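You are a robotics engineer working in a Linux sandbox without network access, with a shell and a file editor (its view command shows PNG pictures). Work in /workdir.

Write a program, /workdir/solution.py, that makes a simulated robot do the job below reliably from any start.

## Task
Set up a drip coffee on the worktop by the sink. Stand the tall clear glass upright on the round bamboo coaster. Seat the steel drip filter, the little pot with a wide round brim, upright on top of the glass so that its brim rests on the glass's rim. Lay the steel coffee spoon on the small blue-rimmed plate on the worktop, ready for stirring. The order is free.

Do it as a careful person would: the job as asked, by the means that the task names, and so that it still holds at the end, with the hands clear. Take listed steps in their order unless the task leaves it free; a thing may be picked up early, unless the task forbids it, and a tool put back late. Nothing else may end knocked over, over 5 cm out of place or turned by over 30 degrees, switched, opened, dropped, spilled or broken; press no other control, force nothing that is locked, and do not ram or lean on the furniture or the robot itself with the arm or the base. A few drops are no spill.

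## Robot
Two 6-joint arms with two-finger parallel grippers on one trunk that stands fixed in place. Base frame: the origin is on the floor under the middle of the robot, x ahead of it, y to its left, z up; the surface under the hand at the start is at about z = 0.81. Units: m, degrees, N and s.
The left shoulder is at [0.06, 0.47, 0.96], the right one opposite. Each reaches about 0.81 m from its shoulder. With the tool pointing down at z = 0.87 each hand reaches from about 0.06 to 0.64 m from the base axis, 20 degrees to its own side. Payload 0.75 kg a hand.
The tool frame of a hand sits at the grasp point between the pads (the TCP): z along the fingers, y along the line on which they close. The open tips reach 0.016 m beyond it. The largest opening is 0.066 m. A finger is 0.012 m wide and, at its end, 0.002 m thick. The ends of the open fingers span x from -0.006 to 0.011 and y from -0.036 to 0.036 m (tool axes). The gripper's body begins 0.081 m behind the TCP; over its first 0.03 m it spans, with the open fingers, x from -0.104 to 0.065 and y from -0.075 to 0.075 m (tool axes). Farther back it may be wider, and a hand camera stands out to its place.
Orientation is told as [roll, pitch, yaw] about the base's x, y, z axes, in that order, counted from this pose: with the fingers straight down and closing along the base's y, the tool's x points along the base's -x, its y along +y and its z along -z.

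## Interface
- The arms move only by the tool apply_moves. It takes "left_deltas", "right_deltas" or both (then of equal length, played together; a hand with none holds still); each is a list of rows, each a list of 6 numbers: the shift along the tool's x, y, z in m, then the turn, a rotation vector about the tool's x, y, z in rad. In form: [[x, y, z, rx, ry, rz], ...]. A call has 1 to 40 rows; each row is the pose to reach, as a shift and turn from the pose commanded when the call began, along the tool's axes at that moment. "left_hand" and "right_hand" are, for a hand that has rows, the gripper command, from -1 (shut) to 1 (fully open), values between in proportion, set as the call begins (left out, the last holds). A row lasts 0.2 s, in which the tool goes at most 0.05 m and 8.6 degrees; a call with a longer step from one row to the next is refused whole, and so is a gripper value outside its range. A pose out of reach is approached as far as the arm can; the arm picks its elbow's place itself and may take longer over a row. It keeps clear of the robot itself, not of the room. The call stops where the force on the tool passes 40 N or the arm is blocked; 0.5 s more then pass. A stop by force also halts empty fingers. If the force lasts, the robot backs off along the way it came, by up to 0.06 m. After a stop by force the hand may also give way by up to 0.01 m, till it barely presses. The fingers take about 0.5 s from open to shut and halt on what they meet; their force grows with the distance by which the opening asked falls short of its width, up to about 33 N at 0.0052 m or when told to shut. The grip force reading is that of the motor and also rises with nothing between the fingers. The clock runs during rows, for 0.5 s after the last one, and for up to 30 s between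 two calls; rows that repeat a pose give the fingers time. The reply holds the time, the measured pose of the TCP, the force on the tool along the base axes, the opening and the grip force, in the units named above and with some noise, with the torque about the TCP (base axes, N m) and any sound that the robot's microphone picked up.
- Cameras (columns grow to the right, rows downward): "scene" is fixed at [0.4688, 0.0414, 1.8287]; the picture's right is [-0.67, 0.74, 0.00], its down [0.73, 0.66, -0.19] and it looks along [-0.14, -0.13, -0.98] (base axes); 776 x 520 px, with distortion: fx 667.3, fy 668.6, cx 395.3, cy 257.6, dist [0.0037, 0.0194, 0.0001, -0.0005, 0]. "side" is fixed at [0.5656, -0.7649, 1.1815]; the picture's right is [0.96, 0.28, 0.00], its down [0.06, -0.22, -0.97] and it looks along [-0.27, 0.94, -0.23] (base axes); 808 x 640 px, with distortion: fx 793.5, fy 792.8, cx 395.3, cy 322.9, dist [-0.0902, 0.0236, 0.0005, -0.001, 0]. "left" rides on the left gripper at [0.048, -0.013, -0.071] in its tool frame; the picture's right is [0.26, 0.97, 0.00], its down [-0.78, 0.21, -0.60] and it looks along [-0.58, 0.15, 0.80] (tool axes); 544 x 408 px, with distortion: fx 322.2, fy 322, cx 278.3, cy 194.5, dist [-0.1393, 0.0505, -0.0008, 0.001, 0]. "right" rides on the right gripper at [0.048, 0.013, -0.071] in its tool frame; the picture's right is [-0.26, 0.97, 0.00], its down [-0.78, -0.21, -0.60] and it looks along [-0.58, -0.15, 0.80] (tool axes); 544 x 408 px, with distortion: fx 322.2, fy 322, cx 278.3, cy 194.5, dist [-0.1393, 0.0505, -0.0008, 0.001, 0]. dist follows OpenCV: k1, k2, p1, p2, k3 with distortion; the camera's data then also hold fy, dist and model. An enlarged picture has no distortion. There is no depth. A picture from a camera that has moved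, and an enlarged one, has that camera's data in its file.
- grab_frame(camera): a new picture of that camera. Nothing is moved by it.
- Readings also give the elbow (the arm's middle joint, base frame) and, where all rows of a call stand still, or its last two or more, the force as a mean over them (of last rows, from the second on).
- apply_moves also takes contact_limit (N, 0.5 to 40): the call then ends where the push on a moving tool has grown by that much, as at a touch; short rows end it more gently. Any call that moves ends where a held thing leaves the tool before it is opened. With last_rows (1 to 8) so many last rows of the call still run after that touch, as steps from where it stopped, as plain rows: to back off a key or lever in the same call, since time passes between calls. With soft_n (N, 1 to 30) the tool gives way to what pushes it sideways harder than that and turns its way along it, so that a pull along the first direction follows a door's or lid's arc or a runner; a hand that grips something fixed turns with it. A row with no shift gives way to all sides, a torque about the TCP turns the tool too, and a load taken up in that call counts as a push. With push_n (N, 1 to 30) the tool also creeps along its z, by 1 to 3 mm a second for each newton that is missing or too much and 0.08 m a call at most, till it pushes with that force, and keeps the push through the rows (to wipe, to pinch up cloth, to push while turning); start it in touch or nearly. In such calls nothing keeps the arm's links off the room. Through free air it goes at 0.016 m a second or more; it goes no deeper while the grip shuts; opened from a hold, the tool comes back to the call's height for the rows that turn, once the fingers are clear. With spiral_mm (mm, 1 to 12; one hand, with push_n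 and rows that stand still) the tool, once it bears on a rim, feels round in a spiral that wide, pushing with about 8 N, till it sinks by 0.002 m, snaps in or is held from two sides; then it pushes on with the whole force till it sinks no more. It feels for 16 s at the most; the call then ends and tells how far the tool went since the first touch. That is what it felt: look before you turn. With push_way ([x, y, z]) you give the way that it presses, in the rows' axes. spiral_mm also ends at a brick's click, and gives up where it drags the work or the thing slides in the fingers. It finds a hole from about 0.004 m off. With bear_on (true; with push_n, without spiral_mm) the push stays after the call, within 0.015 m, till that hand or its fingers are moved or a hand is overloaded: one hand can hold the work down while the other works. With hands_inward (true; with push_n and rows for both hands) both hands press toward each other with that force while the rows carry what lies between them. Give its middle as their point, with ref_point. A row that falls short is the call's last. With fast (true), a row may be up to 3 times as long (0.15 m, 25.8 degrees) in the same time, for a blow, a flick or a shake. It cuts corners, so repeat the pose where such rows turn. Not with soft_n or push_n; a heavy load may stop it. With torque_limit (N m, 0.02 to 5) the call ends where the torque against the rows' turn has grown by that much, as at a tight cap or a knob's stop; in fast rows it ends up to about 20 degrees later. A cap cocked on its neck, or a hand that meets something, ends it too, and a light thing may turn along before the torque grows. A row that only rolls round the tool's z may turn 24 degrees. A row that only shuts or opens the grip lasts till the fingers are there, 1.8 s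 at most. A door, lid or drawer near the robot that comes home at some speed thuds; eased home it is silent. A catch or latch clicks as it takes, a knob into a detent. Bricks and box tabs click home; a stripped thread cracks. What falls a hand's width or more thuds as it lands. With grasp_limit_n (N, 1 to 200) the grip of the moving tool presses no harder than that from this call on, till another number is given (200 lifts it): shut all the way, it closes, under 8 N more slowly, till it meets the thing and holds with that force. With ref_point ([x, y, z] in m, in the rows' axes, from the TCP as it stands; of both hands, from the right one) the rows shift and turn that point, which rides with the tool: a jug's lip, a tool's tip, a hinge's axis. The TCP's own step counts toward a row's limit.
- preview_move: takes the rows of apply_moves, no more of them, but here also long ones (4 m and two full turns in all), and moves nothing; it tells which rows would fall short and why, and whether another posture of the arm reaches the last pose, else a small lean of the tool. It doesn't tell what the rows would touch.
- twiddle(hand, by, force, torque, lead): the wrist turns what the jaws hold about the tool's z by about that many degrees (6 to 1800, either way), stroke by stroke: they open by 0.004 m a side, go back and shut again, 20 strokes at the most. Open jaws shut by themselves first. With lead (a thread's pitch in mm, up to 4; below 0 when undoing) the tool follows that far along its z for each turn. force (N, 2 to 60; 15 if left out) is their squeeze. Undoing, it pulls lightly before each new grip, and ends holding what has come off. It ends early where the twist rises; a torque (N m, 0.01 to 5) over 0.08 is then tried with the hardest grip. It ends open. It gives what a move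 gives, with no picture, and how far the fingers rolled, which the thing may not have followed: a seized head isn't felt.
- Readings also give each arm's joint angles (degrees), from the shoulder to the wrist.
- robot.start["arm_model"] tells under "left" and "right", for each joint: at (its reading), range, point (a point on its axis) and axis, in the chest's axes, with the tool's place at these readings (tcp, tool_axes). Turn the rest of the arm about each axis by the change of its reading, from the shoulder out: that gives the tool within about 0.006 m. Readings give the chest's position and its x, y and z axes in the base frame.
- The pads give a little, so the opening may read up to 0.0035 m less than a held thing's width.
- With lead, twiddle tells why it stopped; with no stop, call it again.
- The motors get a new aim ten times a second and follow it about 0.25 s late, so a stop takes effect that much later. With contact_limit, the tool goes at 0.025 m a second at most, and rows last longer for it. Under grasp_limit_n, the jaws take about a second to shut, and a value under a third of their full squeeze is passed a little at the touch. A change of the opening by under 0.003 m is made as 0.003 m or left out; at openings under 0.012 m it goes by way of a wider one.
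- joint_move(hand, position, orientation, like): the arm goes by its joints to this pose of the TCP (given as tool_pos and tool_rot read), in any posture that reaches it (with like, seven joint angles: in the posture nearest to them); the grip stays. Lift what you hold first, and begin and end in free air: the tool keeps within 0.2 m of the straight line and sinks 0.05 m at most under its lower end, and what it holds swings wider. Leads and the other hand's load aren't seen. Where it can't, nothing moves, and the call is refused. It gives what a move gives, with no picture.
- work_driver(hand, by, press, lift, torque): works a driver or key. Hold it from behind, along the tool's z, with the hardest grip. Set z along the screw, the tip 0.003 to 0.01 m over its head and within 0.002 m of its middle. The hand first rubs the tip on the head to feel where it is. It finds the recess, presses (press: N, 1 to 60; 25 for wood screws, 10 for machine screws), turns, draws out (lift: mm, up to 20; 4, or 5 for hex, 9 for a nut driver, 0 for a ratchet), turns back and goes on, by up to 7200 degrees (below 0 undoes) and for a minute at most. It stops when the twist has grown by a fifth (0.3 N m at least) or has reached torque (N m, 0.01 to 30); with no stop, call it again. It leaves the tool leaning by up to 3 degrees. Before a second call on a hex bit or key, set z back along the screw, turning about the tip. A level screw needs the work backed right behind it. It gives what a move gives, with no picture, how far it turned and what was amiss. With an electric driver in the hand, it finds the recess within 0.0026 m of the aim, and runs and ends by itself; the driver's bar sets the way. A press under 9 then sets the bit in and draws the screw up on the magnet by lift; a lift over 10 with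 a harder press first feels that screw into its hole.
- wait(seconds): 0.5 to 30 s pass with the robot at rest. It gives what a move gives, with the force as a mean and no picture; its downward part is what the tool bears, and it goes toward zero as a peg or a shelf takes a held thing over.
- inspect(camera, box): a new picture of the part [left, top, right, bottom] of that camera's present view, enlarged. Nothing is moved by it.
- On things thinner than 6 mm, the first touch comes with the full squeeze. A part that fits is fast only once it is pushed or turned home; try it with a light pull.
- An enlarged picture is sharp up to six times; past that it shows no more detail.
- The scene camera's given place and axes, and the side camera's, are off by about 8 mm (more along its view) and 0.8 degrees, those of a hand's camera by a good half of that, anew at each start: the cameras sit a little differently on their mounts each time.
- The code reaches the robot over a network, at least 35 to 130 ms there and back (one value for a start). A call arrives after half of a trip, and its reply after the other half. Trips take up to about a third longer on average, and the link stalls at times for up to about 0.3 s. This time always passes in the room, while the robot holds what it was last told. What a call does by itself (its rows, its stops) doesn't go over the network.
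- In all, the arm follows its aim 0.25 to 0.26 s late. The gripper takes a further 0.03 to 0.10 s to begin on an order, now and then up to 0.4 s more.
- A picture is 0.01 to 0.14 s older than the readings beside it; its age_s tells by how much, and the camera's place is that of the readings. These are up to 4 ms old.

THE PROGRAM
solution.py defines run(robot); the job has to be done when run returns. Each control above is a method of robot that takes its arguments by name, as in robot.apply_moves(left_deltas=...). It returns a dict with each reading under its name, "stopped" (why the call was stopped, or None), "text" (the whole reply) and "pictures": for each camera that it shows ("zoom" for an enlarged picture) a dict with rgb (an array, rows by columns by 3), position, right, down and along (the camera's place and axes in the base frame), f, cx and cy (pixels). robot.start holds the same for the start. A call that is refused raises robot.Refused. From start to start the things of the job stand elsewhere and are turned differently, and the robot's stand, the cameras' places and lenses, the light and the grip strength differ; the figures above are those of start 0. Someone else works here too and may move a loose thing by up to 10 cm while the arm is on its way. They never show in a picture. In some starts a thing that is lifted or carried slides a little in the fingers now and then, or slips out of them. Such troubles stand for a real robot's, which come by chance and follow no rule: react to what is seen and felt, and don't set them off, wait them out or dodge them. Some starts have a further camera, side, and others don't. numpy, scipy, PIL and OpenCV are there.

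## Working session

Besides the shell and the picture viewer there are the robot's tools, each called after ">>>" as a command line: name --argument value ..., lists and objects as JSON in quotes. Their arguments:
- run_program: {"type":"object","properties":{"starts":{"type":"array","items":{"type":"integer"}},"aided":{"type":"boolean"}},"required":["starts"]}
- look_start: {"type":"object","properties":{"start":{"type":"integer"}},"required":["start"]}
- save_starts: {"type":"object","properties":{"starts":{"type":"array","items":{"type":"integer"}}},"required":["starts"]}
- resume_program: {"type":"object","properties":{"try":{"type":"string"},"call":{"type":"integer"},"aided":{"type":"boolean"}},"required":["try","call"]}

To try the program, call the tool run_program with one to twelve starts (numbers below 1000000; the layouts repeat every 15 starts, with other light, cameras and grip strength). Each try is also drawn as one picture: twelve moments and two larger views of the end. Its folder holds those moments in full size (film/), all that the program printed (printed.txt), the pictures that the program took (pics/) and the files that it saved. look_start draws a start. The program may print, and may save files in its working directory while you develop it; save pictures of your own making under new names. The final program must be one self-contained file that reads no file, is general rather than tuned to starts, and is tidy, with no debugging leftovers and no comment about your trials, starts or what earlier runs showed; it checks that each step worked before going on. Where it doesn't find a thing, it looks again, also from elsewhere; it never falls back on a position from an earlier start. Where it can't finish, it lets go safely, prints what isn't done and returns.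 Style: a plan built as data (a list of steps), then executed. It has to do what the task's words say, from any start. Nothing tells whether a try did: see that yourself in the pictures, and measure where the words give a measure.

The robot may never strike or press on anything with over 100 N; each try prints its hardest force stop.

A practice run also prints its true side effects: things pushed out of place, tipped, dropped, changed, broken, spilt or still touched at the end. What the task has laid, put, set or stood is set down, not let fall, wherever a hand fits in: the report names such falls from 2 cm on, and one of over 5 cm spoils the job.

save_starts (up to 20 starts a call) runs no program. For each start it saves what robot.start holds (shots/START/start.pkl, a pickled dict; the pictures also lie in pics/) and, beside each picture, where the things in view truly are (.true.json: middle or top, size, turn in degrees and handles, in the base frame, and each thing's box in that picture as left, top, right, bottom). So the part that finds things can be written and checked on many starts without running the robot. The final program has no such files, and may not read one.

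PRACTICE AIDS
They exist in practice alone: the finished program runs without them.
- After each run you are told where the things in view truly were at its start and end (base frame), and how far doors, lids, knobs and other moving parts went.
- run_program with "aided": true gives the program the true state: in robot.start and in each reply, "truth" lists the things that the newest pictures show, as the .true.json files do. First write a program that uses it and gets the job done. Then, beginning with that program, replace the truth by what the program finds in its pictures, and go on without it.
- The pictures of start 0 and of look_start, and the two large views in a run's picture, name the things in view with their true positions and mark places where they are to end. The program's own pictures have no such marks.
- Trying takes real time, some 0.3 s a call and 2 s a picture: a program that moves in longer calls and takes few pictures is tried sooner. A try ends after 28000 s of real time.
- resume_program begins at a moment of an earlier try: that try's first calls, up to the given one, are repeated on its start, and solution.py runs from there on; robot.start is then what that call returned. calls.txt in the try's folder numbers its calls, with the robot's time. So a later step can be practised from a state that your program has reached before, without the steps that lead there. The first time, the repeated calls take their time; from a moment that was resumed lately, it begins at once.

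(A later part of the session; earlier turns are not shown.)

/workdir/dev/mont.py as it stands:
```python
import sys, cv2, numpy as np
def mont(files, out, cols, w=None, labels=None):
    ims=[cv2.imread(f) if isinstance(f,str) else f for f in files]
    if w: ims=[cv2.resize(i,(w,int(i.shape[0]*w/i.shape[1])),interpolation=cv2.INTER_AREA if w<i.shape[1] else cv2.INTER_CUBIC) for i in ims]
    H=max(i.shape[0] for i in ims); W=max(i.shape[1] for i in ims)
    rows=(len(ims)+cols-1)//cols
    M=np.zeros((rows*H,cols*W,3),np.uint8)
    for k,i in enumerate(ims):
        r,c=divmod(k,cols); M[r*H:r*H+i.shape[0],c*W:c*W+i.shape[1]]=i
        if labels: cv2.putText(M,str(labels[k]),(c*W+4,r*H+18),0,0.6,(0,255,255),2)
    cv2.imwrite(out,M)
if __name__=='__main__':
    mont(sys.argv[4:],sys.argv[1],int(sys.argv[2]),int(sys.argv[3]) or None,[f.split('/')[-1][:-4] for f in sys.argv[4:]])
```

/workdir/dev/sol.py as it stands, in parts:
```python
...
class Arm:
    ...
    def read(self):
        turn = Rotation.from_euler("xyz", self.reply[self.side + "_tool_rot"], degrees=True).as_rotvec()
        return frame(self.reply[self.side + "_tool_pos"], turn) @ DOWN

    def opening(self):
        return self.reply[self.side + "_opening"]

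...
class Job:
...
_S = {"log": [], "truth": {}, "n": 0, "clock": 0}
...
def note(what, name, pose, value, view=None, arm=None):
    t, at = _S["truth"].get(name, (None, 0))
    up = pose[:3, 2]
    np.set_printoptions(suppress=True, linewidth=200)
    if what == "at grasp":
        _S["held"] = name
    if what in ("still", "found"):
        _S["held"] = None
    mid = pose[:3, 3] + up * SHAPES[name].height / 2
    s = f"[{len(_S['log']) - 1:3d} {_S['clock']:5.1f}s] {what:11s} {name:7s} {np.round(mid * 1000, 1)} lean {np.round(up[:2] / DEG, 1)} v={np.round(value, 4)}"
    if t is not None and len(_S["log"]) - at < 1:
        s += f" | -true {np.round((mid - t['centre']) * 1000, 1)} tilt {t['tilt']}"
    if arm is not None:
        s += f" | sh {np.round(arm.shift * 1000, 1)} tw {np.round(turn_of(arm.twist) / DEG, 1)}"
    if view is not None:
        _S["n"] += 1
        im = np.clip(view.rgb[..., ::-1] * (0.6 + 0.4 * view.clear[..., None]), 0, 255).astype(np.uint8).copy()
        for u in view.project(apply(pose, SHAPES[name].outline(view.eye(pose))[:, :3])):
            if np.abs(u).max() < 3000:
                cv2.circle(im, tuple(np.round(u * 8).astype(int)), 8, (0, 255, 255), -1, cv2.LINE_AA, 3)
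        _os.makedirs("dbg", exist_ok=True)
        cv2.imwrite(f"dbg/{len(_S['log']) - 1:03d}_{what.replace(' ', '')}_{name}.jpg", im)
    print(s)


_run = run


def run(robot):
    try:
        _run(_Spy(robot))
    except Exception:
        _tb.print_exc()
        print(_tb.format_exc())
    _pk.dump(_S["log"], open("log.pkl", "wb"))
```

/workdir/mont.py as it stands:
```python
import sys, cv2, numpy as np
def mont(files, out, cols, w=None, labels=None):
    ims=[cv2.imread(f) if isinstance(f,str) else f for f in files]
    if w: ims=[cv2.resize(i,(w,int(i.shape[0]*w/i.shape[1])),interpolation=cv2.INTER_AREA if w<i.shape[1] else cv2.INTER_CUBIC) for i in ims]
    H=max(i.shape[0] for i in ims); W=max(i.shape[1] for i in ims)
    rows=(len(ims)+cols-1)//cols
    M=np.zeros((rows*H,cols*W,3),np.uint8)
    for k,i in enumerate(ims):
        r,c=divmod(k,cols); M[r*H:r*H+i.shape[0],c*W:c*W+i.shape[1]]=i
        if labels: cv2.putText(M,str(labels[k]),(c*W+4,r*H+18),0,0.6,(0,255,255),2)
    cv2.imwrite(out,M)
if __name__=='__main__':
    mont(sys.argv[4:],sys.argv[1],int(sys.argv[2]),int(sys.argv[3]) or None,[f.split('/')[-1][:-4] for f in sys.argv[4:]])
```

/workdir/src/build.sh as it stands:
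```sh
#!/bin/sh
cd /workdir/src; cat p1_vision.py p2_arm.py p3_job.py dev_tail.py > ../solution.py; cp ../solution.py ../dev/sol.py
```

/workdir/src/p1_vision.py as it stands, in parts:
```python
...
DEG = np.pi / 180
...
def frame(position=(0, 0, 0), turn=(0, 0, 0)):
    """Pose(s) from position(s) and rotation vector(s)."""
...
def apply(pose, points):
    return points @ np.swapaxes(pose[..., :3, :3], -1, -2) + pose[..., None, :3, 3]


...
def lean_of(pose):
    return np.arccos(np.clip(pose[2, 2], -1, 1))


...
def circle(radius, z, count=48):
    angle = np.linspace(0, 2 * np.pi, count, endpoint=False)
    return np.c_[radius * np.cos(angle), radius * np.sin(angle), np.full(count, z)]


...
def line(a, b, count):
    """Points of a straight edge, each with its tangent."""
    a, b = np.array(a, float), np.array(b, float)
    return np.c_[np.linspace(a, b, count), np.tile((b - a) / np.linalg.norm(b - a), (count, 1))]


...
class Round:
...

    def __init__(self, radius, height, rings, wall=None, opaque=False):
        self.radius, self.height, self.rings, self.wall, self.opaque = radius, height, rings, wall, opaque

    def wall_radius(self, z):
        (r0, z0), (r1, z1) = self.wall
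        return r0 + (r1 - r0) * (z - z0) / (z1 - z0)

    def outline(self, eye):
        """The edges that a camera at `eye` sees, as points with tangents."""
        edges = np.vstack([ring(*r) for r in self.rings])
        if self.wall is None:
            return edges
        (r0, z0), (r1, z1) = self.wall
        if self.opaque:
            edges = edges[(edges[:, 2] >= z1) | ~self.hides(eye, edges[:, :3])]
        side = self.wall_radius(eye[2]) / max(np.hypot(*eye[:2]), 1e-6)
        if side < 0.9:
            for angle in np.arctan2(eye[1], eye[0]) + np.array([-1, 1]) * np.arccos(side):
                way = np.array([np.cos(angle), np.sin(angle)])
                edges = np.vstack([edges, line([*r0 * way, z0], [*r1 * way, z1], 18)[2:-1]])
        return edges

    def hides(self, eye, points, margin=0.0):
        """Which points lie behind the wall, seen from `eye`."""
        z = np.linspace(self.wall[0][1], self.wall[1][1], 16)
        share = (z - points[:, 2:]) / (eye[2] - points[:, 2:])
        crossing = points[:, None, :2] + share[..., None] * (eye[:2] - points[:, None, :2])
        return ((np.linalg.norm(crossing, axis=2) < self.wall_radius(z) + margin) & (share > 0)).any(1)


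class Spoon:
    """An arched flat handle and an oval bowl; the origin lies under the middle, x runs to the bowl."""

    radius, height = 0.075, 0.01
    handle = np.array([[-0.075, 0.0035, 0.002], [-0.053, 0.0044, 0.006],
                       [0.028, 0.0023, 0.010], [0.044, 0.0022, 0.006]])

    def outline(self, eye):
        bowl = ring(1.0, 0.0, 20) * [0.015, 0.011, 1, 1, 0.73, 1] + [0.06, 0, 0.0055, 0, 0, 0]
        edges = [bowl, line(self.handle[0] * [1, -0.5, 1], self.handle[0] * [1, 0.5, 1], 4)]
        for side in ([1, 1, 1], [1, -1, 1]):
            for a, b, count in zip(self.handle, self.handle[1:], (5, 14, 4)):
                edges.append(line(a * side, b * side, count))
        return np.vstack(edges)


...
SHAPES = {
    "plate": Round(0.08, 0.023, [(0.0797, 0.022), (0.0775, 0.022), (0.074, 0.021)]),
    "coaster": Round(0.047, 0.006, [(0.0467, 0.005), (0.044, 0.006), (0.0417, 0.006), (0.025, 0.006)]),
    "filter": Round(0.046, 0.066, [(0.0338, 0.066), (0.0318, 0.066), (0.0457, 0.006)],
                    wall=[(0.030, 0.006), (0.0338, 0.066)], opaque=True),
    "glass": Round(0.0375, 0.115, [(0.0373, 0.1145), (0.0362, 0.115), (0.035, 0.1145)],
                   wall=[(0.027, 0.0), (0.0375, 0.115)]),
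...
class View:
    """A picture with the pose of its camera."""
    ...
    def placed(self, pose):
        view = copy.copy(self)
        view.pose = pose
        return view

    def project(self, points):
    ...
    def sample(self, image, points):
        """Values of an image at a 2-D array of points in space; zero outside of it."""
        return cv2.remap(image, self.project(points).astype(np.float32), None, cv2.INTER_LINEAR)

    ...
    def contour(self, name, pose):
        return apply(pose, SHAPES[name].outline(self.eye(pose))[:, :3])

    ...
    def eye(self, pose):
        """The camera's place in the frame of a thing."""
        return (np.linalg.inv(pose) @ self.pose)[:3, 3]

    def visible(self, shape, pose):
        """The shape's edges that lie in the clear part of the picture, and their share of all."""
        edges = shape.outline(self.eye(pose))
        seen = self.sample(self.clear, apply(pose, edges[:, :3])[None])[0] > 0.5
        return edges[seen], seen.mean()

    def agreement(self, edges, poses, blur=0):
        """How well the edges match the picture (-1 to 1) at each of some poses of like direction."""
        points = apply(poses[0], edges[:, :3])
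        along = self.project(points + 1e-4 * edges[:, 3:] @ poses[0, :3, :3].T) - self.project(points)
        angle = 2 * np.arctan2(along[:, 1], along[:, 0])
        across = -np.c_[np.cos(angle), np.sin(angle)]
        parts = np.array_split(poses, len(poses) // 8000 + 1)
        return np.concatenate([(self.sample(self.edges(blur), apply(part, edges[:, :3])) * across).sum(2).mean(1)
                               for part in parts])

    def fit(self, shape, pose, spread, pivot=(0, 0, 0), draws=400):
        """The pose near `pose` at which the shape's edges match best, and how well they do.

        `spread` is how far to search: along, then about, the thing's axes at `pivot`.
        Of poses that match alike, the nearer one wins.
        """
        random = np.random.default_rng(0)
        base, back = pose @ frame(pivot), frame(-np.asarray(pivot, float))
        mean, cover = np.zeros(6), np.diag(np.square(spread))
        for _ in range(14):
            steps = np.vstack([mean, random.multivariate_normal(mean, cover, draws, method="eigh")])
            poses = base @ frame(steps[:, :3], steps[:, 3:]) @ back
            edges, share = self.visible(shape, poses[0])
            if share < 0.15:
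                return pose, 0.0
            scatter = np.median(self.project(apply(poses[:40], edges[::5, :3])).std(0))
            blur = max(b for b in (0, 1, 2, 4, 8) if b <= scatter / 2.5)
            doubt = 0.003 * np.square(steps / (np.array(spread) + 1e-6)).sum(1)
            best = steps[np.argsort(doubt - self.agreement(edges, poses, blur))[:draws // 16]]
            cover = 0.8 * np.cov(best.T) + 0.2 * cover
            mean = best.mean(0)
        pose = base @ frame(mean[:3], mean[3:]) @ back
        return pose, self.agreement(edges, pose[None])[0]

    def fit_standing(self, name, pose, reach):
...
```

View /workdir/v/a.png

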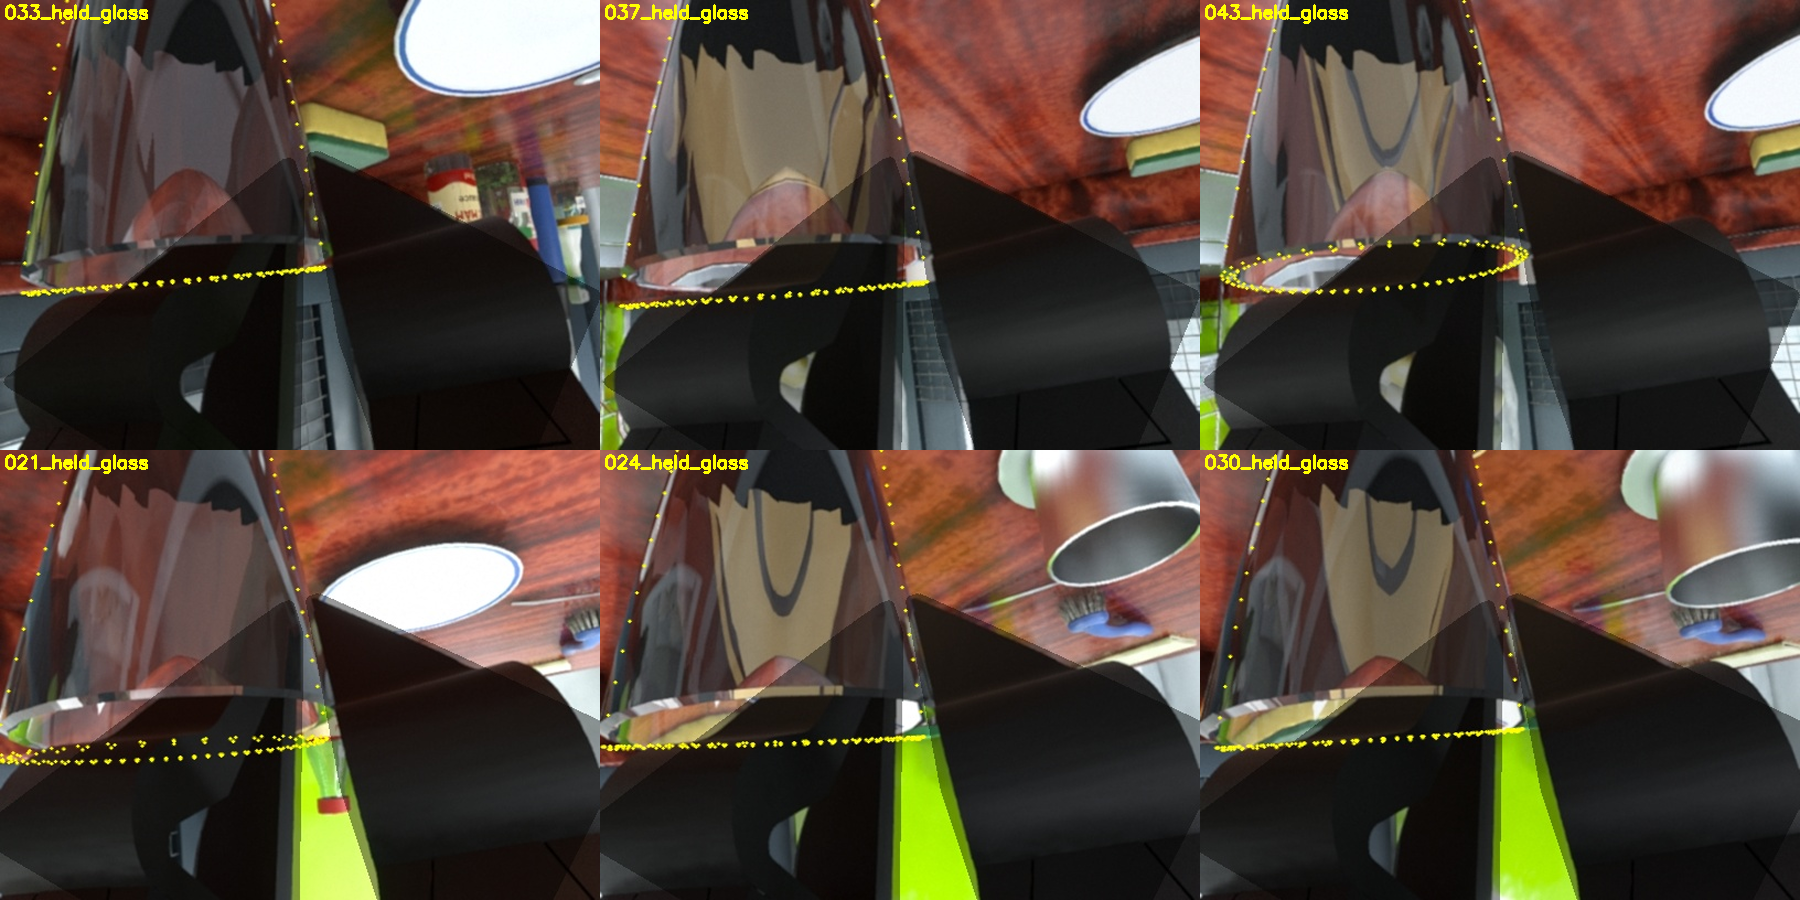

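```bash
cd /workdir; python3 - <<'E'
s=open('src/dev_tail.py').read()
s=s.replace('''    if view is not None:
        _S["n"] += 1
''','''    if view is not None:
        job = _S.get("job")
        _S.setdefault("cases", []).append(dict(what=what, name=name, pose=pose, value=value, call=len(_S["log"]) - 1, view_pose=view.pose,
            clear=np.packbits(view.clear > 0.5), truth=t if len(_S["log"]) - at < 1 else None, things=dict(job.things),
            tool=arm.tool() if arm else None, opening=arm.opening() if arm else None, side=arm.side if arm else None,
            held=job.held() if job.load else None, load_tool=job.load.arm.tool() if job.load else None))
        _S["n"] += 1
''')
s=s.replace('''_run = run
''','''_run = run
_init = Job.__init__


def _job_init(self, robot):
    _S["job"] = self
    _init(self, robot)


Job.__init__ = _job_init
''')
s=s.replace('''    _pk.dump(_S["log"], open("log.pkl", "wb"))''','''    _pk.dump(_S.get("cases", []), open("cases.pkl", "wb"))
    if not hasattr(robot, "replay"):
        _pk.dump(_S["log"], open("log.pkl", "wb"))''')
open('src/dev_tail.py','w').write(s)
E
sh src/build.sh
cat > dev/replay.py <<'E'
import sys,pickle,os
sys.path.insert(0,'/workdir/dev')
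import sol
class R:
    replay=True
    class Refused(Exception): pass
    def __init__(s,log): s.log=log; s.start=log[0][2]; s.i=0
    def __getattr__(s,name):
        def call(**k):
            s.i+=1
            n,kk,r=s.log[s.i]
            assert n==name,(s.i,n,name)
            return r
        return call
run=sys.argv[1]
log=pickle.load(open(f'/workdir/runs/{run}/log.pkl','rb'))
os.makedirs(f'/workdir/dev/rp/{run}',exist_ok=True); os.chdir(f'/workdir/dev/rp/{run}')
sol.run(R(log))
E
cd dev; (time python3 replay.py 009_start1 > rp1.txt 2>&1) 2>&1 | grep real & (python3 replay.py 009_start13 > rp2.txt 2>&1); wait; tail -n 3 rp1.txt rp2.txt; du -sh ../runs/009_start1 ../runs; df -h /workdir | tail -1
```

```text
real	0m37.712s
==> rp1.txt <==
glass on the coaster: done
spoon on the plate: done
filter on the glass: done

==> rp2.txt <==
glass on the coaster: done
spoon on the plate: done
filter on the glass: done
110M	../runs/009_start1
523M	../runs
/dev/vda        252G  2.5G   79G   3% /
```

```bash
cd /workdir; python3 - <<'E'
s=open('src/p1_vision.py').read()
s=s.replace('''    def __init__(self, radius, height, rings, wall=None, opaque=False):
        self.radius, self.height, self.rings, self.wall, self.opaque = radius, height, rings, wall, opaque
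''','''    def __init__(self, radius, height, rings, wall=None):
        self.radius, self.height, self.rings, self.wall = radius, height, rings, wall
''')
s=s.replace('''        if self.opaque:
            edges = edges[(edges[:, 2] >= z1) | ~self.hides(eye, edges[:, :3])]
''','''        edges = edges[(edges[:, 2] > z1 - 0.002) | ~self.hides(eye, edges[:, :3])]
''')
s=s.replace('''line([*r0 * way, z0], [*r1 * way, z1], 18)[2:-1]''','''line([*r0 * way, z0], [*r1 * way, z1], 28)[2:-1]''')
s=s.replace('''    def hides(self, eye, points, margin=0.0):''','''    def hides(self, eye, points):''').replace("< self.wall_radius(z) + margin) & (share > 0)","< self.wall_radius(z)) & (share > 0)")
s=s.replace('''wall=[(0.030, 0.006), (0.0338, 0.066)], opaque=True),''','''wall=[(0.030, 0.006), (0.0338, 0.066)]),''')
s=s.replace('''[(0.0373, 0.1145), (0.0362, 0.115), (0.035, 0.1145)],''','''[(0.0373, 0.1145), (0.0362, 0.115), (0.035, 0.1145), (0.027, 0.0)],''')
a=s.index('    def visible(self, shape, pose):'); b=s.index('    def agreement(')
s=s[:a]+s[b:]
a=s.index("            edges, share = self.visible(shape, poses[0])"); b=s.index("            scatter = np.median")
s=s[:a]+"            edges = shape.outline(self.eye(poses[0]))\n"+s[b:]
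s=s.replace('''        return pose, self.agreement(edges, pose[None])[0]
''','''        in_sight = self.sample(self.clear, apply(pose, edges[:, :3])[None]).mean()
        return pose, self.agreement(edges, pose[None])[0] / max(in_sight, 0.4)
''')
open('src/p1_vision.py','w').write(s)
E
sh src/build.sh
cat > dev/bench.py <<'E'
import sys,pickle,os,numpy as np,cv2
sys.path.insert(0,'/workdir/dev')
from sol import *
np.set_printoptions(suppress=True,linewidth=220,precision=1)
def load(run):
    log=pickle.load(open(f'/workdir/runs/{run}/log.pkl','rb'))
    p=f'/workdir/runs/{run}/cases.pkl'
    if not os.path.exists(p): p=f'/workdir/dev/rp/{run}/cases.pkl'
    cases=pickle.load(open(p,'rb'))
    for c in cases:
        i=c['call']
        while log[i][0]=='apply_moves': i-=1
        pics=log[i][2]['pictures']
        c['pic']=list(pics.values())[0]; c['run']=run
    return log,cases
def view_of(c,masked=True):
    v=View(c['pic']).placed(c['view_pose'])
    if masked: v.clear=np.unpackbits(c['clear'])[:v.clear.size].reshape(v.clear.shape).astype(np.float32)
    return v
def draw(view,name,pose,path,col=(0,255,255),im=None):
    if im is None: im=np.clip(view.rgb[...,::-1]*(0.6+0.4*view.clear[...,None]),0,255).astype(np.uint8).copy()
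    for u in view.project(view.contour(name,pose)):
        if np.abs(u).max()<3000: cv2.circle(im,tuple(np.round(u*8).astype(int)),8,col,-1,cv2.LINE_AA,3)
    if path: cv2.imwrite(path,im)
    return im
def err(name,pose,t):
    if t is None: return 'no truth'
    mid=pose[:3,3]+pose[:3,2]*SHAPES[name].height/2
    return f"-true {(mid-t['centre'])*1000} lean {pose[:2,2]/DEG} |{lean_of(pose)/DEG:.1f}| true {t['tilt']}"
E
cat > dev/b_held.py <<'E'
from bench import *
os.makedirs('/workdir/v/b',exist_ok=True)
for run in sys.argv[2:]:
    log,cases=load(run)
    for c in cases:
        if c['what']=='held' and c['name']==sys.argv[1]:
            name=c['name']; v=view_of(c,False); fits=[]
            spread=[0.0015,0.001,0.003,0.04,0.06,0]
            for slide in np.arange(-0.007,0.04,0.007):
                guess=c['held']@frame((0,0,-slide)); tips=(np.linalg.inv(guess)@c['tool'])[:3,3]
                pose,score=v.fit(SHAPES[name],guess,spread,tips,draws=600); fits.append((score,pose))
            score,pose=max(fits,key=lambda f:f[0])
            print(run,c['call'],'%.2f'%score,err(name,pose,c['truth']),np.array([f[0] for f in fits])*100)
            draw(v,name,pose,f'/workdir/v/b/{run[4:]}_{c["call"]:03d}.jpg')
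E
cd dev; rm -f ../v/b/*; python3 b_held.py glass 009_start1 009_start13; python3 mont.py ../v/a.png 3 600 ../v/b/*.jpg
```

```text
009_start1 33 0.33 -true [-5.  -5.1  3.6] lean [ 0.4 -0.1] |0.4| true 6 [32.6 32.6 32.6 23.2 18.2 -1.9  2.8]
009_start1 37 0.36 -true [-8.  -0.3 -6.6] lean [ 5.5 -5.1] |7.6| true 4 [27.4 27.3 36.1 36.1 19.1 18.4  9.4]
009_start1 43 0.39 -true [-7.5 -2.2 -6.5] lean [ 6.2 -4.7] |7.8| true 5 [28.8 28.8 38.3 38.7 19.4 19.8 18.5]
009_start13 21 0.27 -true [-9.2 -7.3 -7.9] lean [5.7 9.2] |10.9| true 5 [18.5 24.  25.2 27.4 19.6 21.5  3.9]
009_start13 24 0.29 -true [-8.1  0.1  2.7] lean [ 4.9 -0.4] |4.9| true 4 [29.3 29.3 26.9 27.4 16.7 20.7 20.5]
009_start13 30 0.32 -true [-7.9  0.7  1.5] lean [0.2 2.2] |2.2| true 8 [31.6 31.4 31.3 28.2 26.9 16.9  6.3]
009_start13 53 0.36 -true [-6.3  0.5 -0.2] lean [-0.6 -1.2] |1.3| true 1 [36.  35.7 34.2 28.5 28.  26.9 26.7]
009_start13 56 0.38 -true [-6.6  0.4  0.6] lean [-0.4  0.5] |0.6| true 0 [38.1 36.  34.  28.2 29.5 27.8 24.5]
009_start13 65 0.36 -true [-5.1 -0.3 -1.1] lean [0.4 0.2] |0.4| true 0 [36.2 36.2 31.4 29.9 29.9 26.2 26.4]
```

View /workdir/v/a.png

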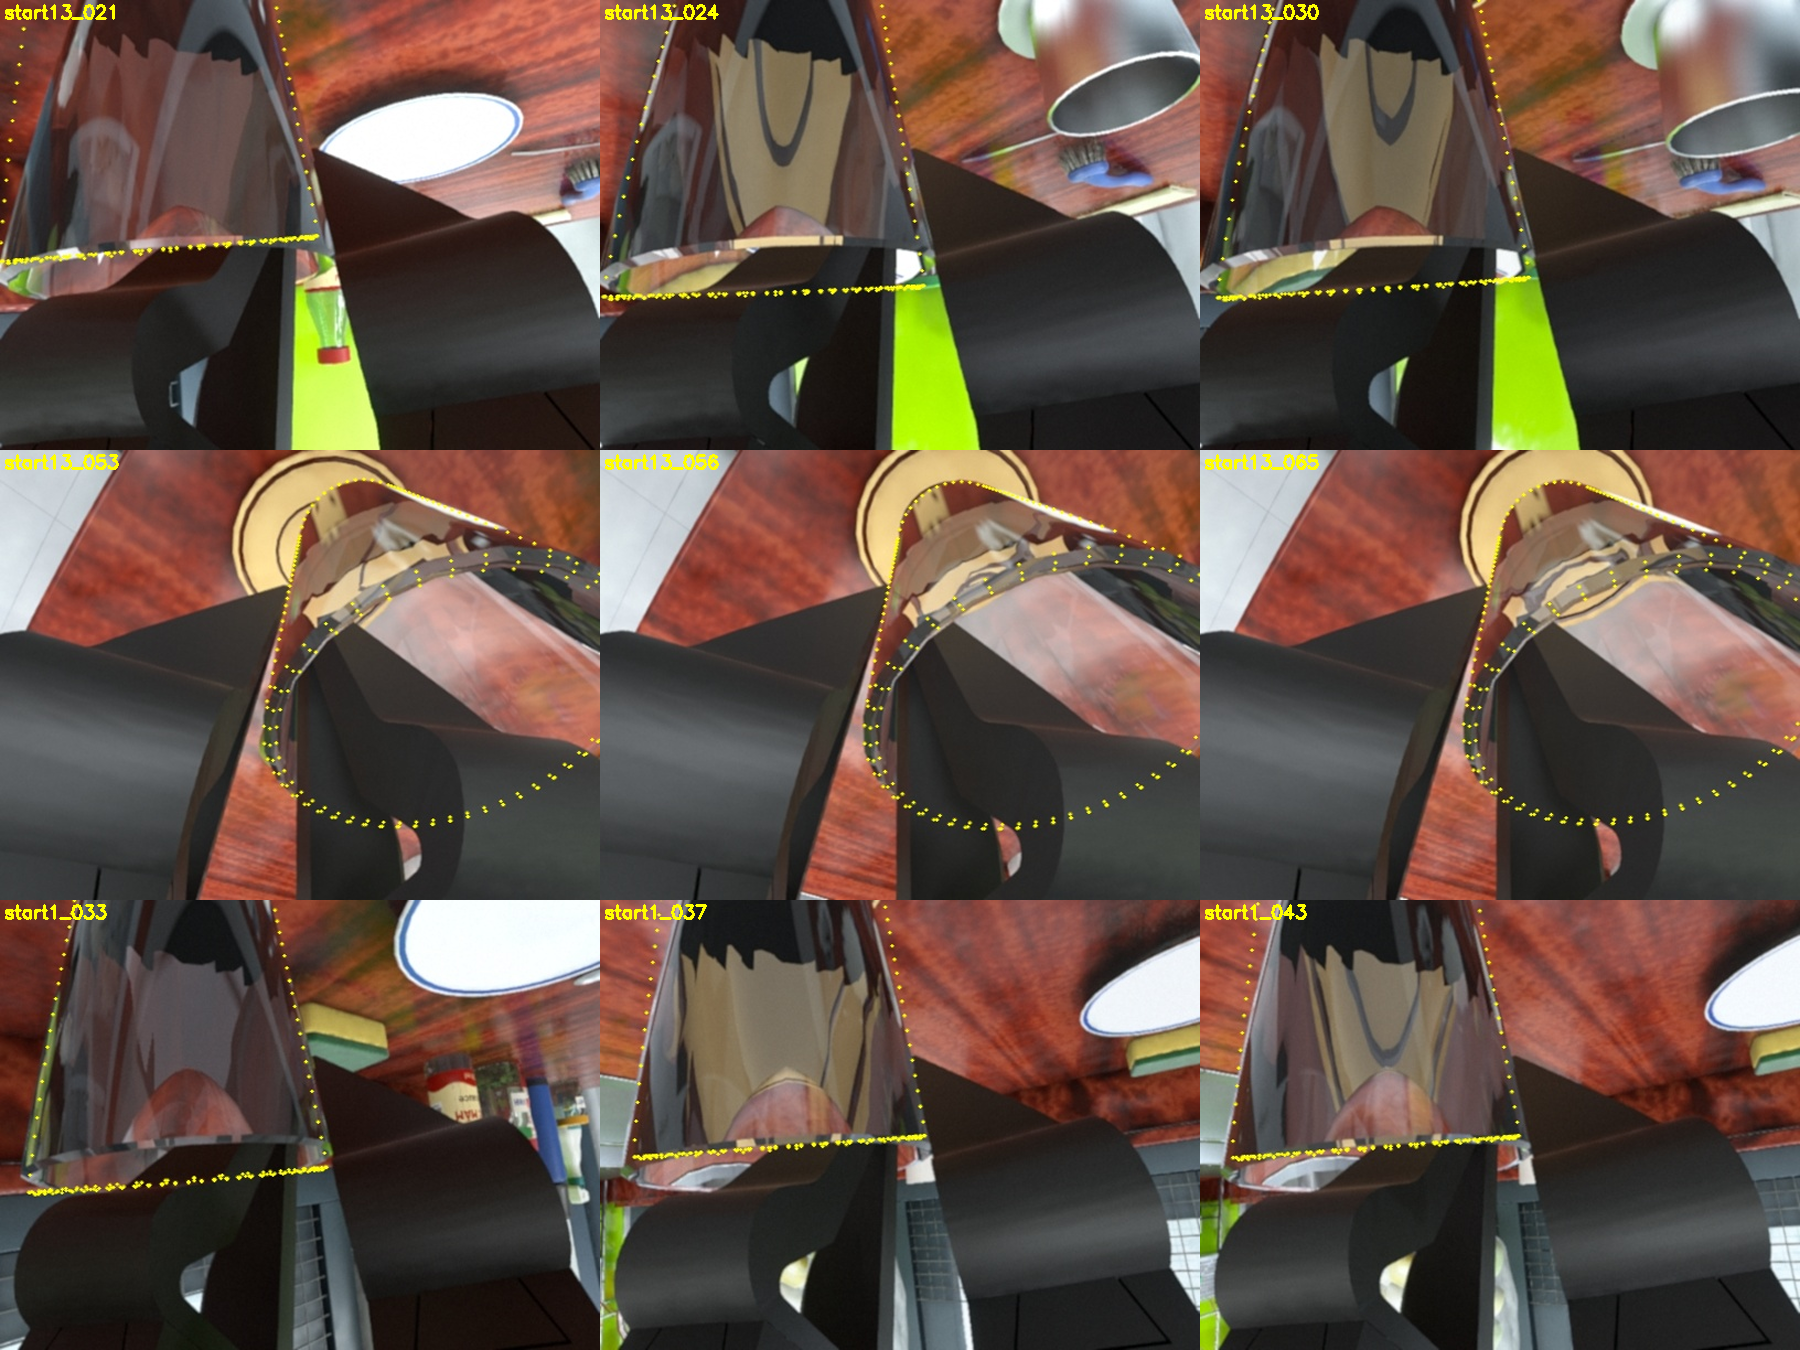

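```bash
cd /workdir; python3 - <<'E'
s=open('src/p1_vision.py').read()
s=s.replace('''class Spoon:
''','''class Pinched:
    """A turned thing held by its wall, as the hand's camera sees it: the fingers hide half of its rim."""

    def __init__(self, shape):
        self.shape = shape

    def outline(self, eye):
        edges = self.shape.outline(eye)
        return edges[(edges[:, 0] < 0.004) | (edges[:, 2] < self.shape.height - 0.002)]


class Spoon:
''')
open('src/p1_vision.py','w').write(s)
E
sh src/build.sh; cd dev; sed -i 's/v.fit(SHAPES\[name\],guess/v.fit(Pinched(SHAPES[name]),guess/' b_held.py; rm -f ../v/b/*;  python3 b_held.py glass 009_start1 009_start13; python3 b_held.py filter 009_start1 009_start13; python3 mont.py ../v/a.png 5 380 ../v/b/*.jpg
```

```text
009_start1 33 0.39 -true [-5.  -5.1  3.6] lean [ 0.5 -0. ] |0.5| true 6 [36.4 39.4 39.5 34.8 15.8 16.1  3.4]
009_start1 37 0.45 -true [-1.3 -9.2  0.4] lean [-2.7  3.9] |4.8| true 4 [38.7 38.8 45.3 45.2 20.8 18.8 19.3]
009_start1 43 0.46 -true [-2.8 -7.   0.4] lean [-0.6  4.2] |4.3| true 5 [34.  34.8 46.2 46.2 35.9 19.4 18.1]
009_start13 21 0.38 -true [-1.4  3.6  0.3] lean [-4.2 -1.9] |4.6| true 5 [31.1 30.5 37.9 32.7 19.4 20.6 20.1]
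009_start13 24 0.40 -true [-1.8 -0.   0.1] lean [-3.4  0. ] |3.4| true 4 [34.1 35.  39.9 40.  20.6 20.3 19.4]
009_start13 30 0.37 -true [-6.1  0.6 -5.4] lean [-0.2  0.7] |0.7| true 8 [32.3 36.1 36.  36.7 19.4 16.6 10.8]
009_start13 53 0.53 -true [-6.7  0.6  1.3] lean [-0.8 -0.9] |1.2| true 1 [53.3 51.  49.8 40.7 40.9 38.6 38. ]
009_start13 56 0.53 -true [-6.  -0.3 -0.6] lean [-0.1 -0.1] |0.1| true 0 [52.7 52.6 46.1 39.8 43.2 39.5 40.9]
009_start13 65 0.54 -true [-5.2 -0.5  0.9] lean [ 0.8 -0.7] |1.1| true 0 [54.2 53.1 44.1 42.  42.1 38.4 37.3]
009_start1 96 0.59 -true [-4.1 -6.9  0.8] lean [ 1.4 -7.6] |7.7| true 8 [58.9 58.9 58.8 58.9 15.8 16.6 16.6]
009_start1 98 0.60 -true [-5.  -6.1 -0.2] lean [ 1.5 -7.8] |7.9| true 8 [60.2 60.2 60.3 58.8 18.6 20.3 21.3]
009_start1 122 0.52 -true [-4.5 -5.7 -0.7] lean [-0.5 -1.7] |1.8| true 2 [52.  51.9 51.9 20.1 18.7 19.  18.3]
009_start1 125 0.51 -true [-3.3 -5.7  0.1] lean [-0.1 -0.6] |0.6| true 1 [51.2 51.2 51.2 51.2 17.3 20.4 20.1]
009_start1 134 0.51 -true [-3.7 -6.1 -0. ] lean [0.2 0. ] |0.2| true 0 [50.6 50.6 50.6 50.6 17.9 19.2 20.6]
009_start13 118 0.60 -true [-6.1 -1.1 -0.7] lean [1.5 5.7] |5.9| true 6 [60.3 60.3 60.3 48.2 22.1 20.5 16.2]
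009_start13 121 0.63 -true [-4.6  0.3 -0.8] lean [-0.5 -0.6] |0.8| true 0 [62.8 62.9 62.9 41.6 25.2 24.3 24.2]
009_start13 129 0.64 -true [-4.6 -0.2 -1.8] lean [-0.   0.1] |0.1| true 0 [63.5 63.5 63.5 58.3 27.  24.5 24.3]
```

View /workdir/v/a.png

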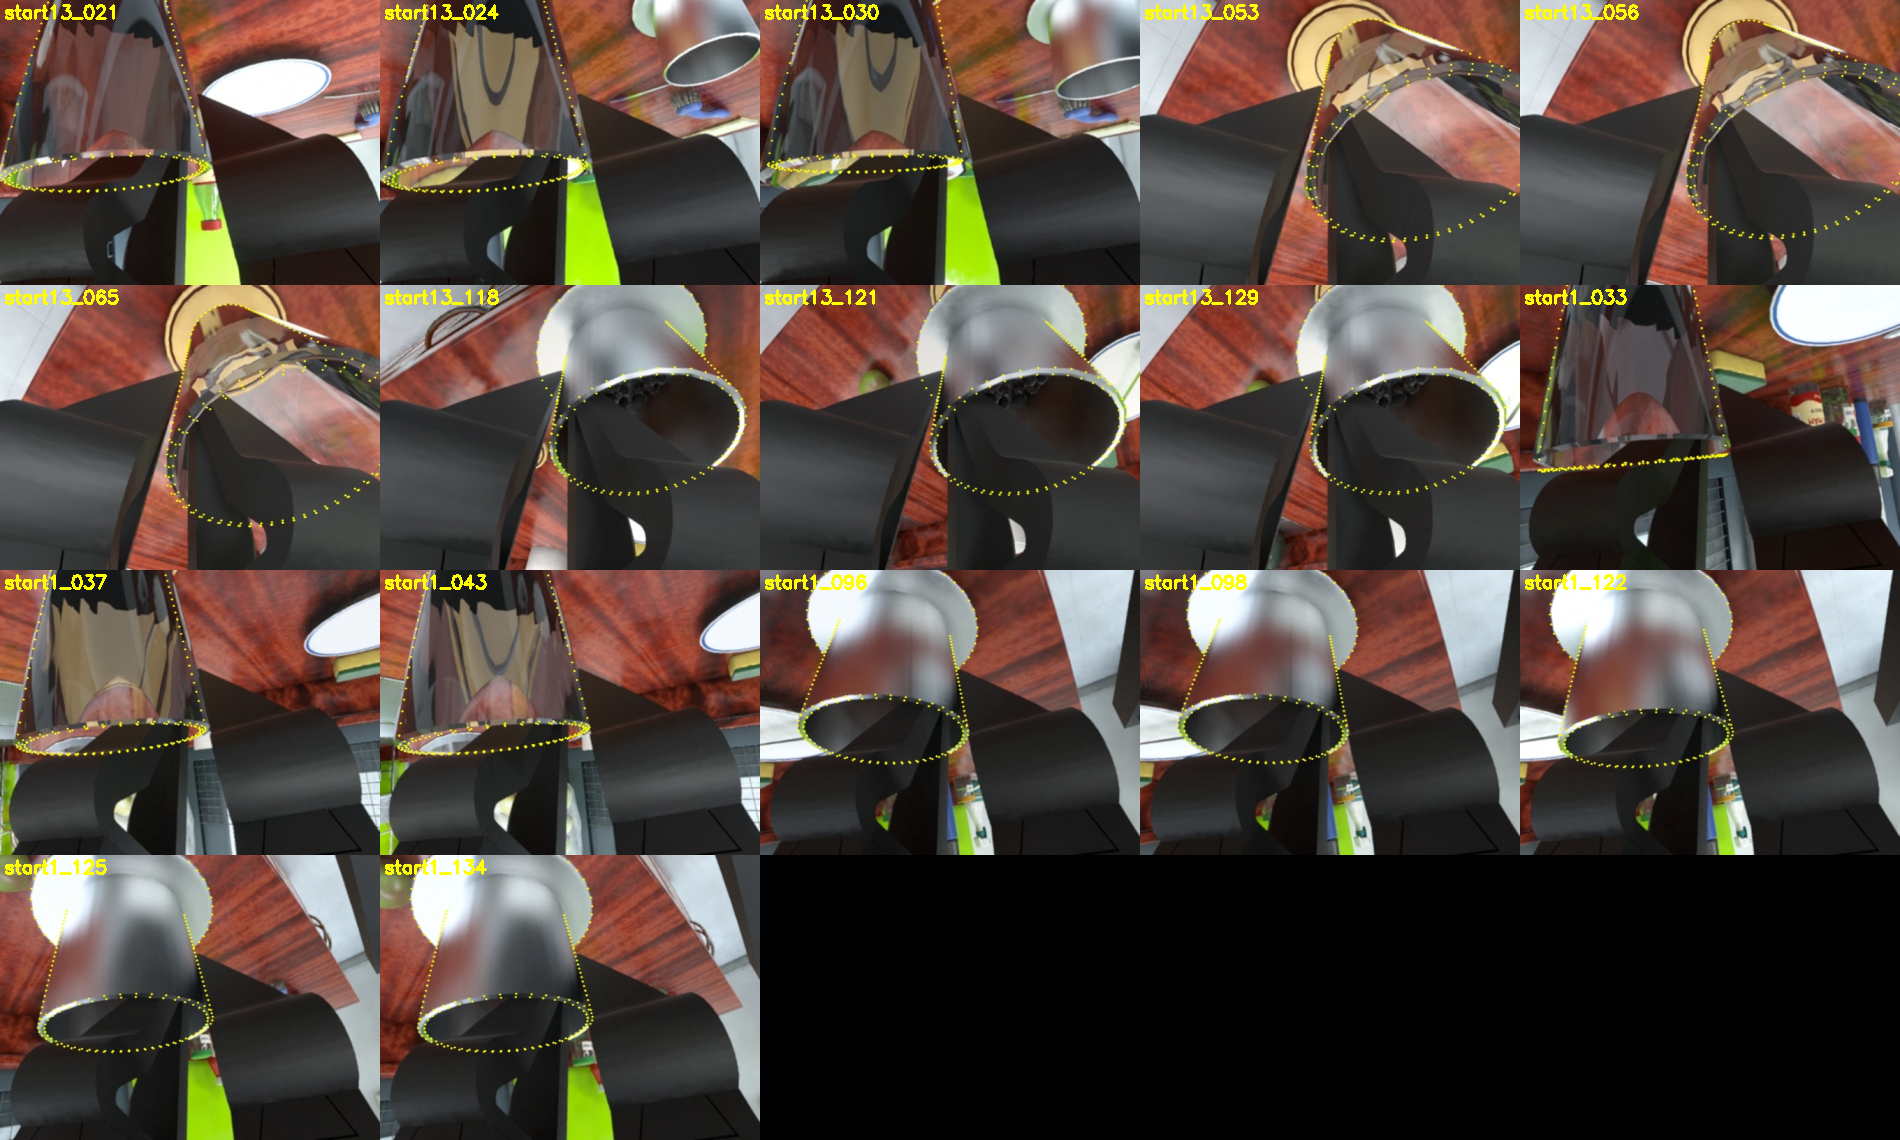

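```bash
cd /workdir/dev; cat > b_held2.py <<'E'
from bench import *
import time
for run in sys.argv[2:]:
    log,cases=load(run)
    for c in cases:
        if c['what']=='held' and c['name']==sys.argv[1]:
            name=c['name']; v=view_of(c,False); fits=[]; t0=time.time()
            shape=Pinched(SHAPES[name])
            tips=(np.linalg.inv(c['held'])@c['tool'])[:3,3]
            base=c['held']@frame(tips)
            steps=np.array([[0,y,z,r,s,0] for y in (-.001,0,.001) for z in np.arange(-0.034,0.008,0.001) for r in np.arange(-8,8.1,2)*DEG for s in np.arange(-16,16.1,1)*DEG])
            poses=base@frame(steps[:,:3],steps[:,3:])@frame(-tips)
            edges=shape.outline(v.eye(c['held']))[::2]
            sc=v.agreement(edges,np.concatenate([c['held'][None],poses]),2)[1:]
            kept=[]
            for i in np.argsort(-sc):
                if all(np.linalg.norm((steps[i]-steps[j])/[1,0.004,0.004,0.08,0.06,1])>1 for j in kept): kept.append(i)
                if len(kept)==6: break
            for i in kept:
                pose,score=v.fit(shape,poses[i],[0.001,0.001,0.001,0.02,0.02,0],tips,draws=300); fits.append((score,pose,i))
            print(run,c['call'],'%.1fs'%(time.time()-t0))
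            for score,pose,i in sorted(fits,key=lambda f:-f[0])[:3]:
                print('    %.2f %.2f'%(score,sc[i]),err(name,pose,c['truth']),steps[i]*[1000,1000,1000,57.3,57.3,57.3])
E
python3 b_held2.py glass 009_start1 009_start13
```

```text
009_start1 33 0.7s
    0.35 0.18 -true [-7.6 -7.5  3.3] lean [1.3 0.6] |1.4| true 6 [ 0.  1. -1.  0.  1.  0.]
    0.35 0.17 -true [-6.5 -4.7  5. ] lean [ 1.1 -2.4] |2.6| true 6 [ 0.  0.  2.  2. -2.  0.]
    0.34 0.20 -true [-8.3 -4.5  5.3] lean [ 1.1 -2.8] |3.0| true 6 [ 0.  1.  4.  2. -5.  0.]
009_start1 37 0.7s
    0.48 0.23 -true [-3.  -6.3  0.5] lean [-2.2  3.8] |4.4| true 4 [ 0.  1. -4. -4. -6.  0.]
    0.48 0.18 -true [-3.1 -6.2  0.4] lean [-1.9  3.6] |4.1| true 4 [ 0.  1. -5. -2. -3.  0.]
    0.46 0.22 -true [-2.2 -5.3  1.3] lean [-4.   3.1] |5.1| true 4 [ 0.  1. -1. -2. -9.  0.]
009_start1 43 0.6s
    0.48 0.24 -true [-3.2 -5.2  0.8] lean [-1.  4.] |4.1| true 5 [ 0.  1. -8. -4. -2.  0.]
    0.44 0.22 -true [-1.5 -5.6  1.8] lean [-3.6  4.1] |5.4| true 5 [ 0.  0. -5. -2. -6.  0.]
    0.44 0.19 -true [-2.5 -7.4  0.5] lean [-1.4  6. ] |6.2| true 5 [ 0.  1. -9. -6. -5.  0.]
009_start13 21 0.6s
    0.36 0.20 -true [1.1 4.8 6.2] lean [-10.2  -5.9] |11.9| true 5 [  0.   1.   0.  -8. -10.   0.]
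    0.35 0.18 -true [-0.3  5.5 14. ] lean [-11.4  -7.6] |13.8| true 5 [  0.   1.   7.  -8. -11.   0.]
    0.33 0.18 -true [1.4 6.3 8.4] lean [-11.2  -8.5] |14.2| true 5 [  0.   1.   3.  -8. -13.   0.]
009_start13 24 0.7s
    0.42 0.22 -true [-6.4  0.4  0.9] lean [-3.2 -1. ] |3.4| true 4 [ 0.  1. -6. -2. -3.  0.]
    0.37 0.20 -true [ 1.9 -0.2  4.2] lean [-9.  -1.9] |9.3| true 4 [ 0. -1. -5. -8. -8.  0.]
    0.35 0.21 -true [-4.4 -0.4  6. ] lean [-1.5 -2. ] |2.5| true 4 [ 0.  0.  0. -2. -3.  0.]
009_start13 30 0.6s
    0.37 0.21 -true [-2.5  0.3  0.5] lean [-7.9 -0.3] |8.0| true 8 [ 0. -1. -7. -6. -6.  0.]
    0.35 0.23 -true [-9.   1.4  1.7] lean [-0.9  1.2] |1.5| true 8 [ 0.  1. -2. -2.  0.  0.]
    0.34 0.20 -true [-8.9 -4.3 -1.8] lean [-0.2  9.4] |9.5| true 8 [ 0.  1. -9. -6.  8.  0.]
009_start13 53 0.6s
    0.53 0.27 -true [-6.7  0.6  1.3] lean [-0.8 -0.8] |1.1| true 1 [ 0. -1.  2.  0. -1.  0.]
    0.51 0.31 -true [-5.8 -0.5 -1.1] lean [-0.6 -0.9] |1.1| true 1 [ 0. -1. -1.  2.  1.  0.]
    0.48 0.30 -true [-5.9  0.5 -4.9] lean [-1.  -0.7] |1.3| true 1 [ 0. -1. -5.  2.  0.  0.]
009_start13 56 0.6s
    0.52 0.32 -true [-6.1 -0.2  0.3] lean [ 0.1 -0.3] |0.3| true 0 [ 0. -1.  3.  0.  1.  0.]
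    0.51 0.34 -true [-5.5 -0.5 -2.2] lean [ 0.3 -0.5] |0.5| true 0 [ 0.  0. -1.  0.  1.  0.]
    0.43 0.32 -true [-4.9 -0.5 -8.9] lean [ 0.4 -0.4] |0.5| true 0 [ 0.  0. -7.  0.  0.  0.]
009_start13 65 0.6s
    0.54 0.30 -true [-5.4 -0.5  1.1] lean [ 0.7 -0.4] |0.7| true 0 [ 0. -1.  4.  0.  0.  0.]
    0.53 0.34 -true [-5.2 -0.4 -1. ] lean [0.4 0.2] |0.4| true 0 [0. 0. 0. 0. 1. 0.]
    0.49 0.31 -true [-4.9 -0.5 -4.4] lean [-0.4 -0.4] |0.5| true 0 [ 0. -1. -4.  2.  0.  0.]
```

```bash
cd /workdir/dev; cat > b_watch.py <<'E'
from bench import *
import time
for run in sys.argv[2:]:
    log,cases=load(run)
    for c in cases:
        if c['what'] in ('watch held','seated') and c['name']==sys.argv[1]:
            name=c['name']; v=view_of(c,False); fits=[]; t0=time.time()
            shape=SHAPES[name]
            tips=(np.linalg.inv(c['held'])@c['load_tool'])[:3,3]
            for r,s in [(0,0),(1,1),(1,-1),(-1,1),(-1,-1)]:
                guess=c['held']@frame(tips,(r*.07,s*.07,0))@frame(-tips)
                fits.append(v.fit(shape,guess,[0.003,0.003,0.003,0.04,0.04,0],tips,draws=600))
            print(run,c['call'],'%.1fs'%(time.time()-t0))
            fits.sort(key=lambda f:-f[1])
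            for pose,score in fits[:3]:
                print('    %.2f'%(score),err(name,pose,c['truth']))
            draw(v,name,fits[0][0],f'/workdir/v/b/{run[4:]}_{c["call"]:03d}.jpg')
E
rm -f ../v/b/*; python3 b_watch.py glass 009_start1 009_start13;  python3 mont.py ../v/a.png 5 380 ../v/b/*.jpg
```

```text
009_start1 40 1.3s
    0.38 -true [-3.3 -0.   2.6] lean [-1.4  3.1] |3.4| true 4
    0.38 -true [-3.3  0.1  2.7] lean [-1.3  3.2] |3.5| true 4
    0.37 -true [-5.1 -3.6  1.1] lean [-0.9  3.7] |3.8| true 4
009_start1 42 1.2s
    0.38 -true [-2.7 -0.1  2.5] lean [-2.   3.6] |4.1| true 5
    0.38 -true [-4.1 -2.9  1.5] lean [-1.6  4. ] |4.3| true 5
    0.38 -true [-4.1 -2.9  1.5] lean [-1.6  4. ] |4.3| true 5
009_start1 45 1.1s
    0.36 -true [-4.3 -3.2  1.5] lean [0.8 0.2] |0.8| true 0
    0.36 -true [-4.4 -3.3  1.5] lean [0.8 0.2] |0.8| true 0
    0.36 -true [-4.3 -3.2  1.5] lean [0.8 0.2] |0.8| true 0
009_start13 27 1.1s
    0.40 -true [-6.4  5.9  2.8] lean [-7.3 -0.3] |7.3| true 8
    0.40 -true [-6.4  5.9  2.8] lean [-7.3 -0.4] |7.3| true 8
    0.36 -true [-8.1  3.   1.5] lean [-6.6 -0.3] |6.6| true 8
009_start13 29 1.1s
    0.39 -true [-6.8  5.4  2.7] lean [-7.8 -0.4] |7.9| true 8
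    0.39 -true [-7.3  5.1  2.5] lean [-7.4 -0.5] |7.5| true 8
    0.29 -true [-11.3  -1.4   3. ] lean [-4.9  3.4] |6.0| true 8
009_start13 33 1.1s
    0.40 -true [-6.2  5.7  2.6] lean [-8.9 -3. ] |9.4| true 10
    0.37 -true [-8.1  0.8  0.2] lean [-7.1 -1.9] |7.4| true 10
    0.35 -true [-9.2  0.2 -0. ] lean [-6.4 -2. ] |6.7| true 10
009_start13 62 1.1s
    0.33 -true [-7.5 -5.2  0.3] lean [0.  0.7] |0.7| true 0
    0.33 -true [-9.3  6.  -4. ] lean [ 0.9 -1.1] |1.4| true 0
    0.32 -true [-7.6 -3.7 -0.2] lean [-0.6  0.5] |0.8| true 0
009_start13 64 1.1s
    0.35 -true [-9.2  6.6 -4.5] lean [ 1.  -1.2] |1.5| true 0
    0.33 -true [-9.2  5.2 -3.4] lean [ 1.  -1.4] |1.7| true 0
    0.33 -true [-7.5 -3.7 -0.3] lean [-0.6  0.6] |0.8| true 0
009_start13 67 1.3s
    0.31 -true [-7.2 -1.8 -2.2] lean [0.8 1.4] |1.6| true 0
    0.31 -true [-7.2 -1.9 -2.1] lean [0.8 1.4] |1.6| true 0
    0.31 -true [-7.2 -1.7 -2.3] lean [0.8 1.4] |1.6| true 0
```

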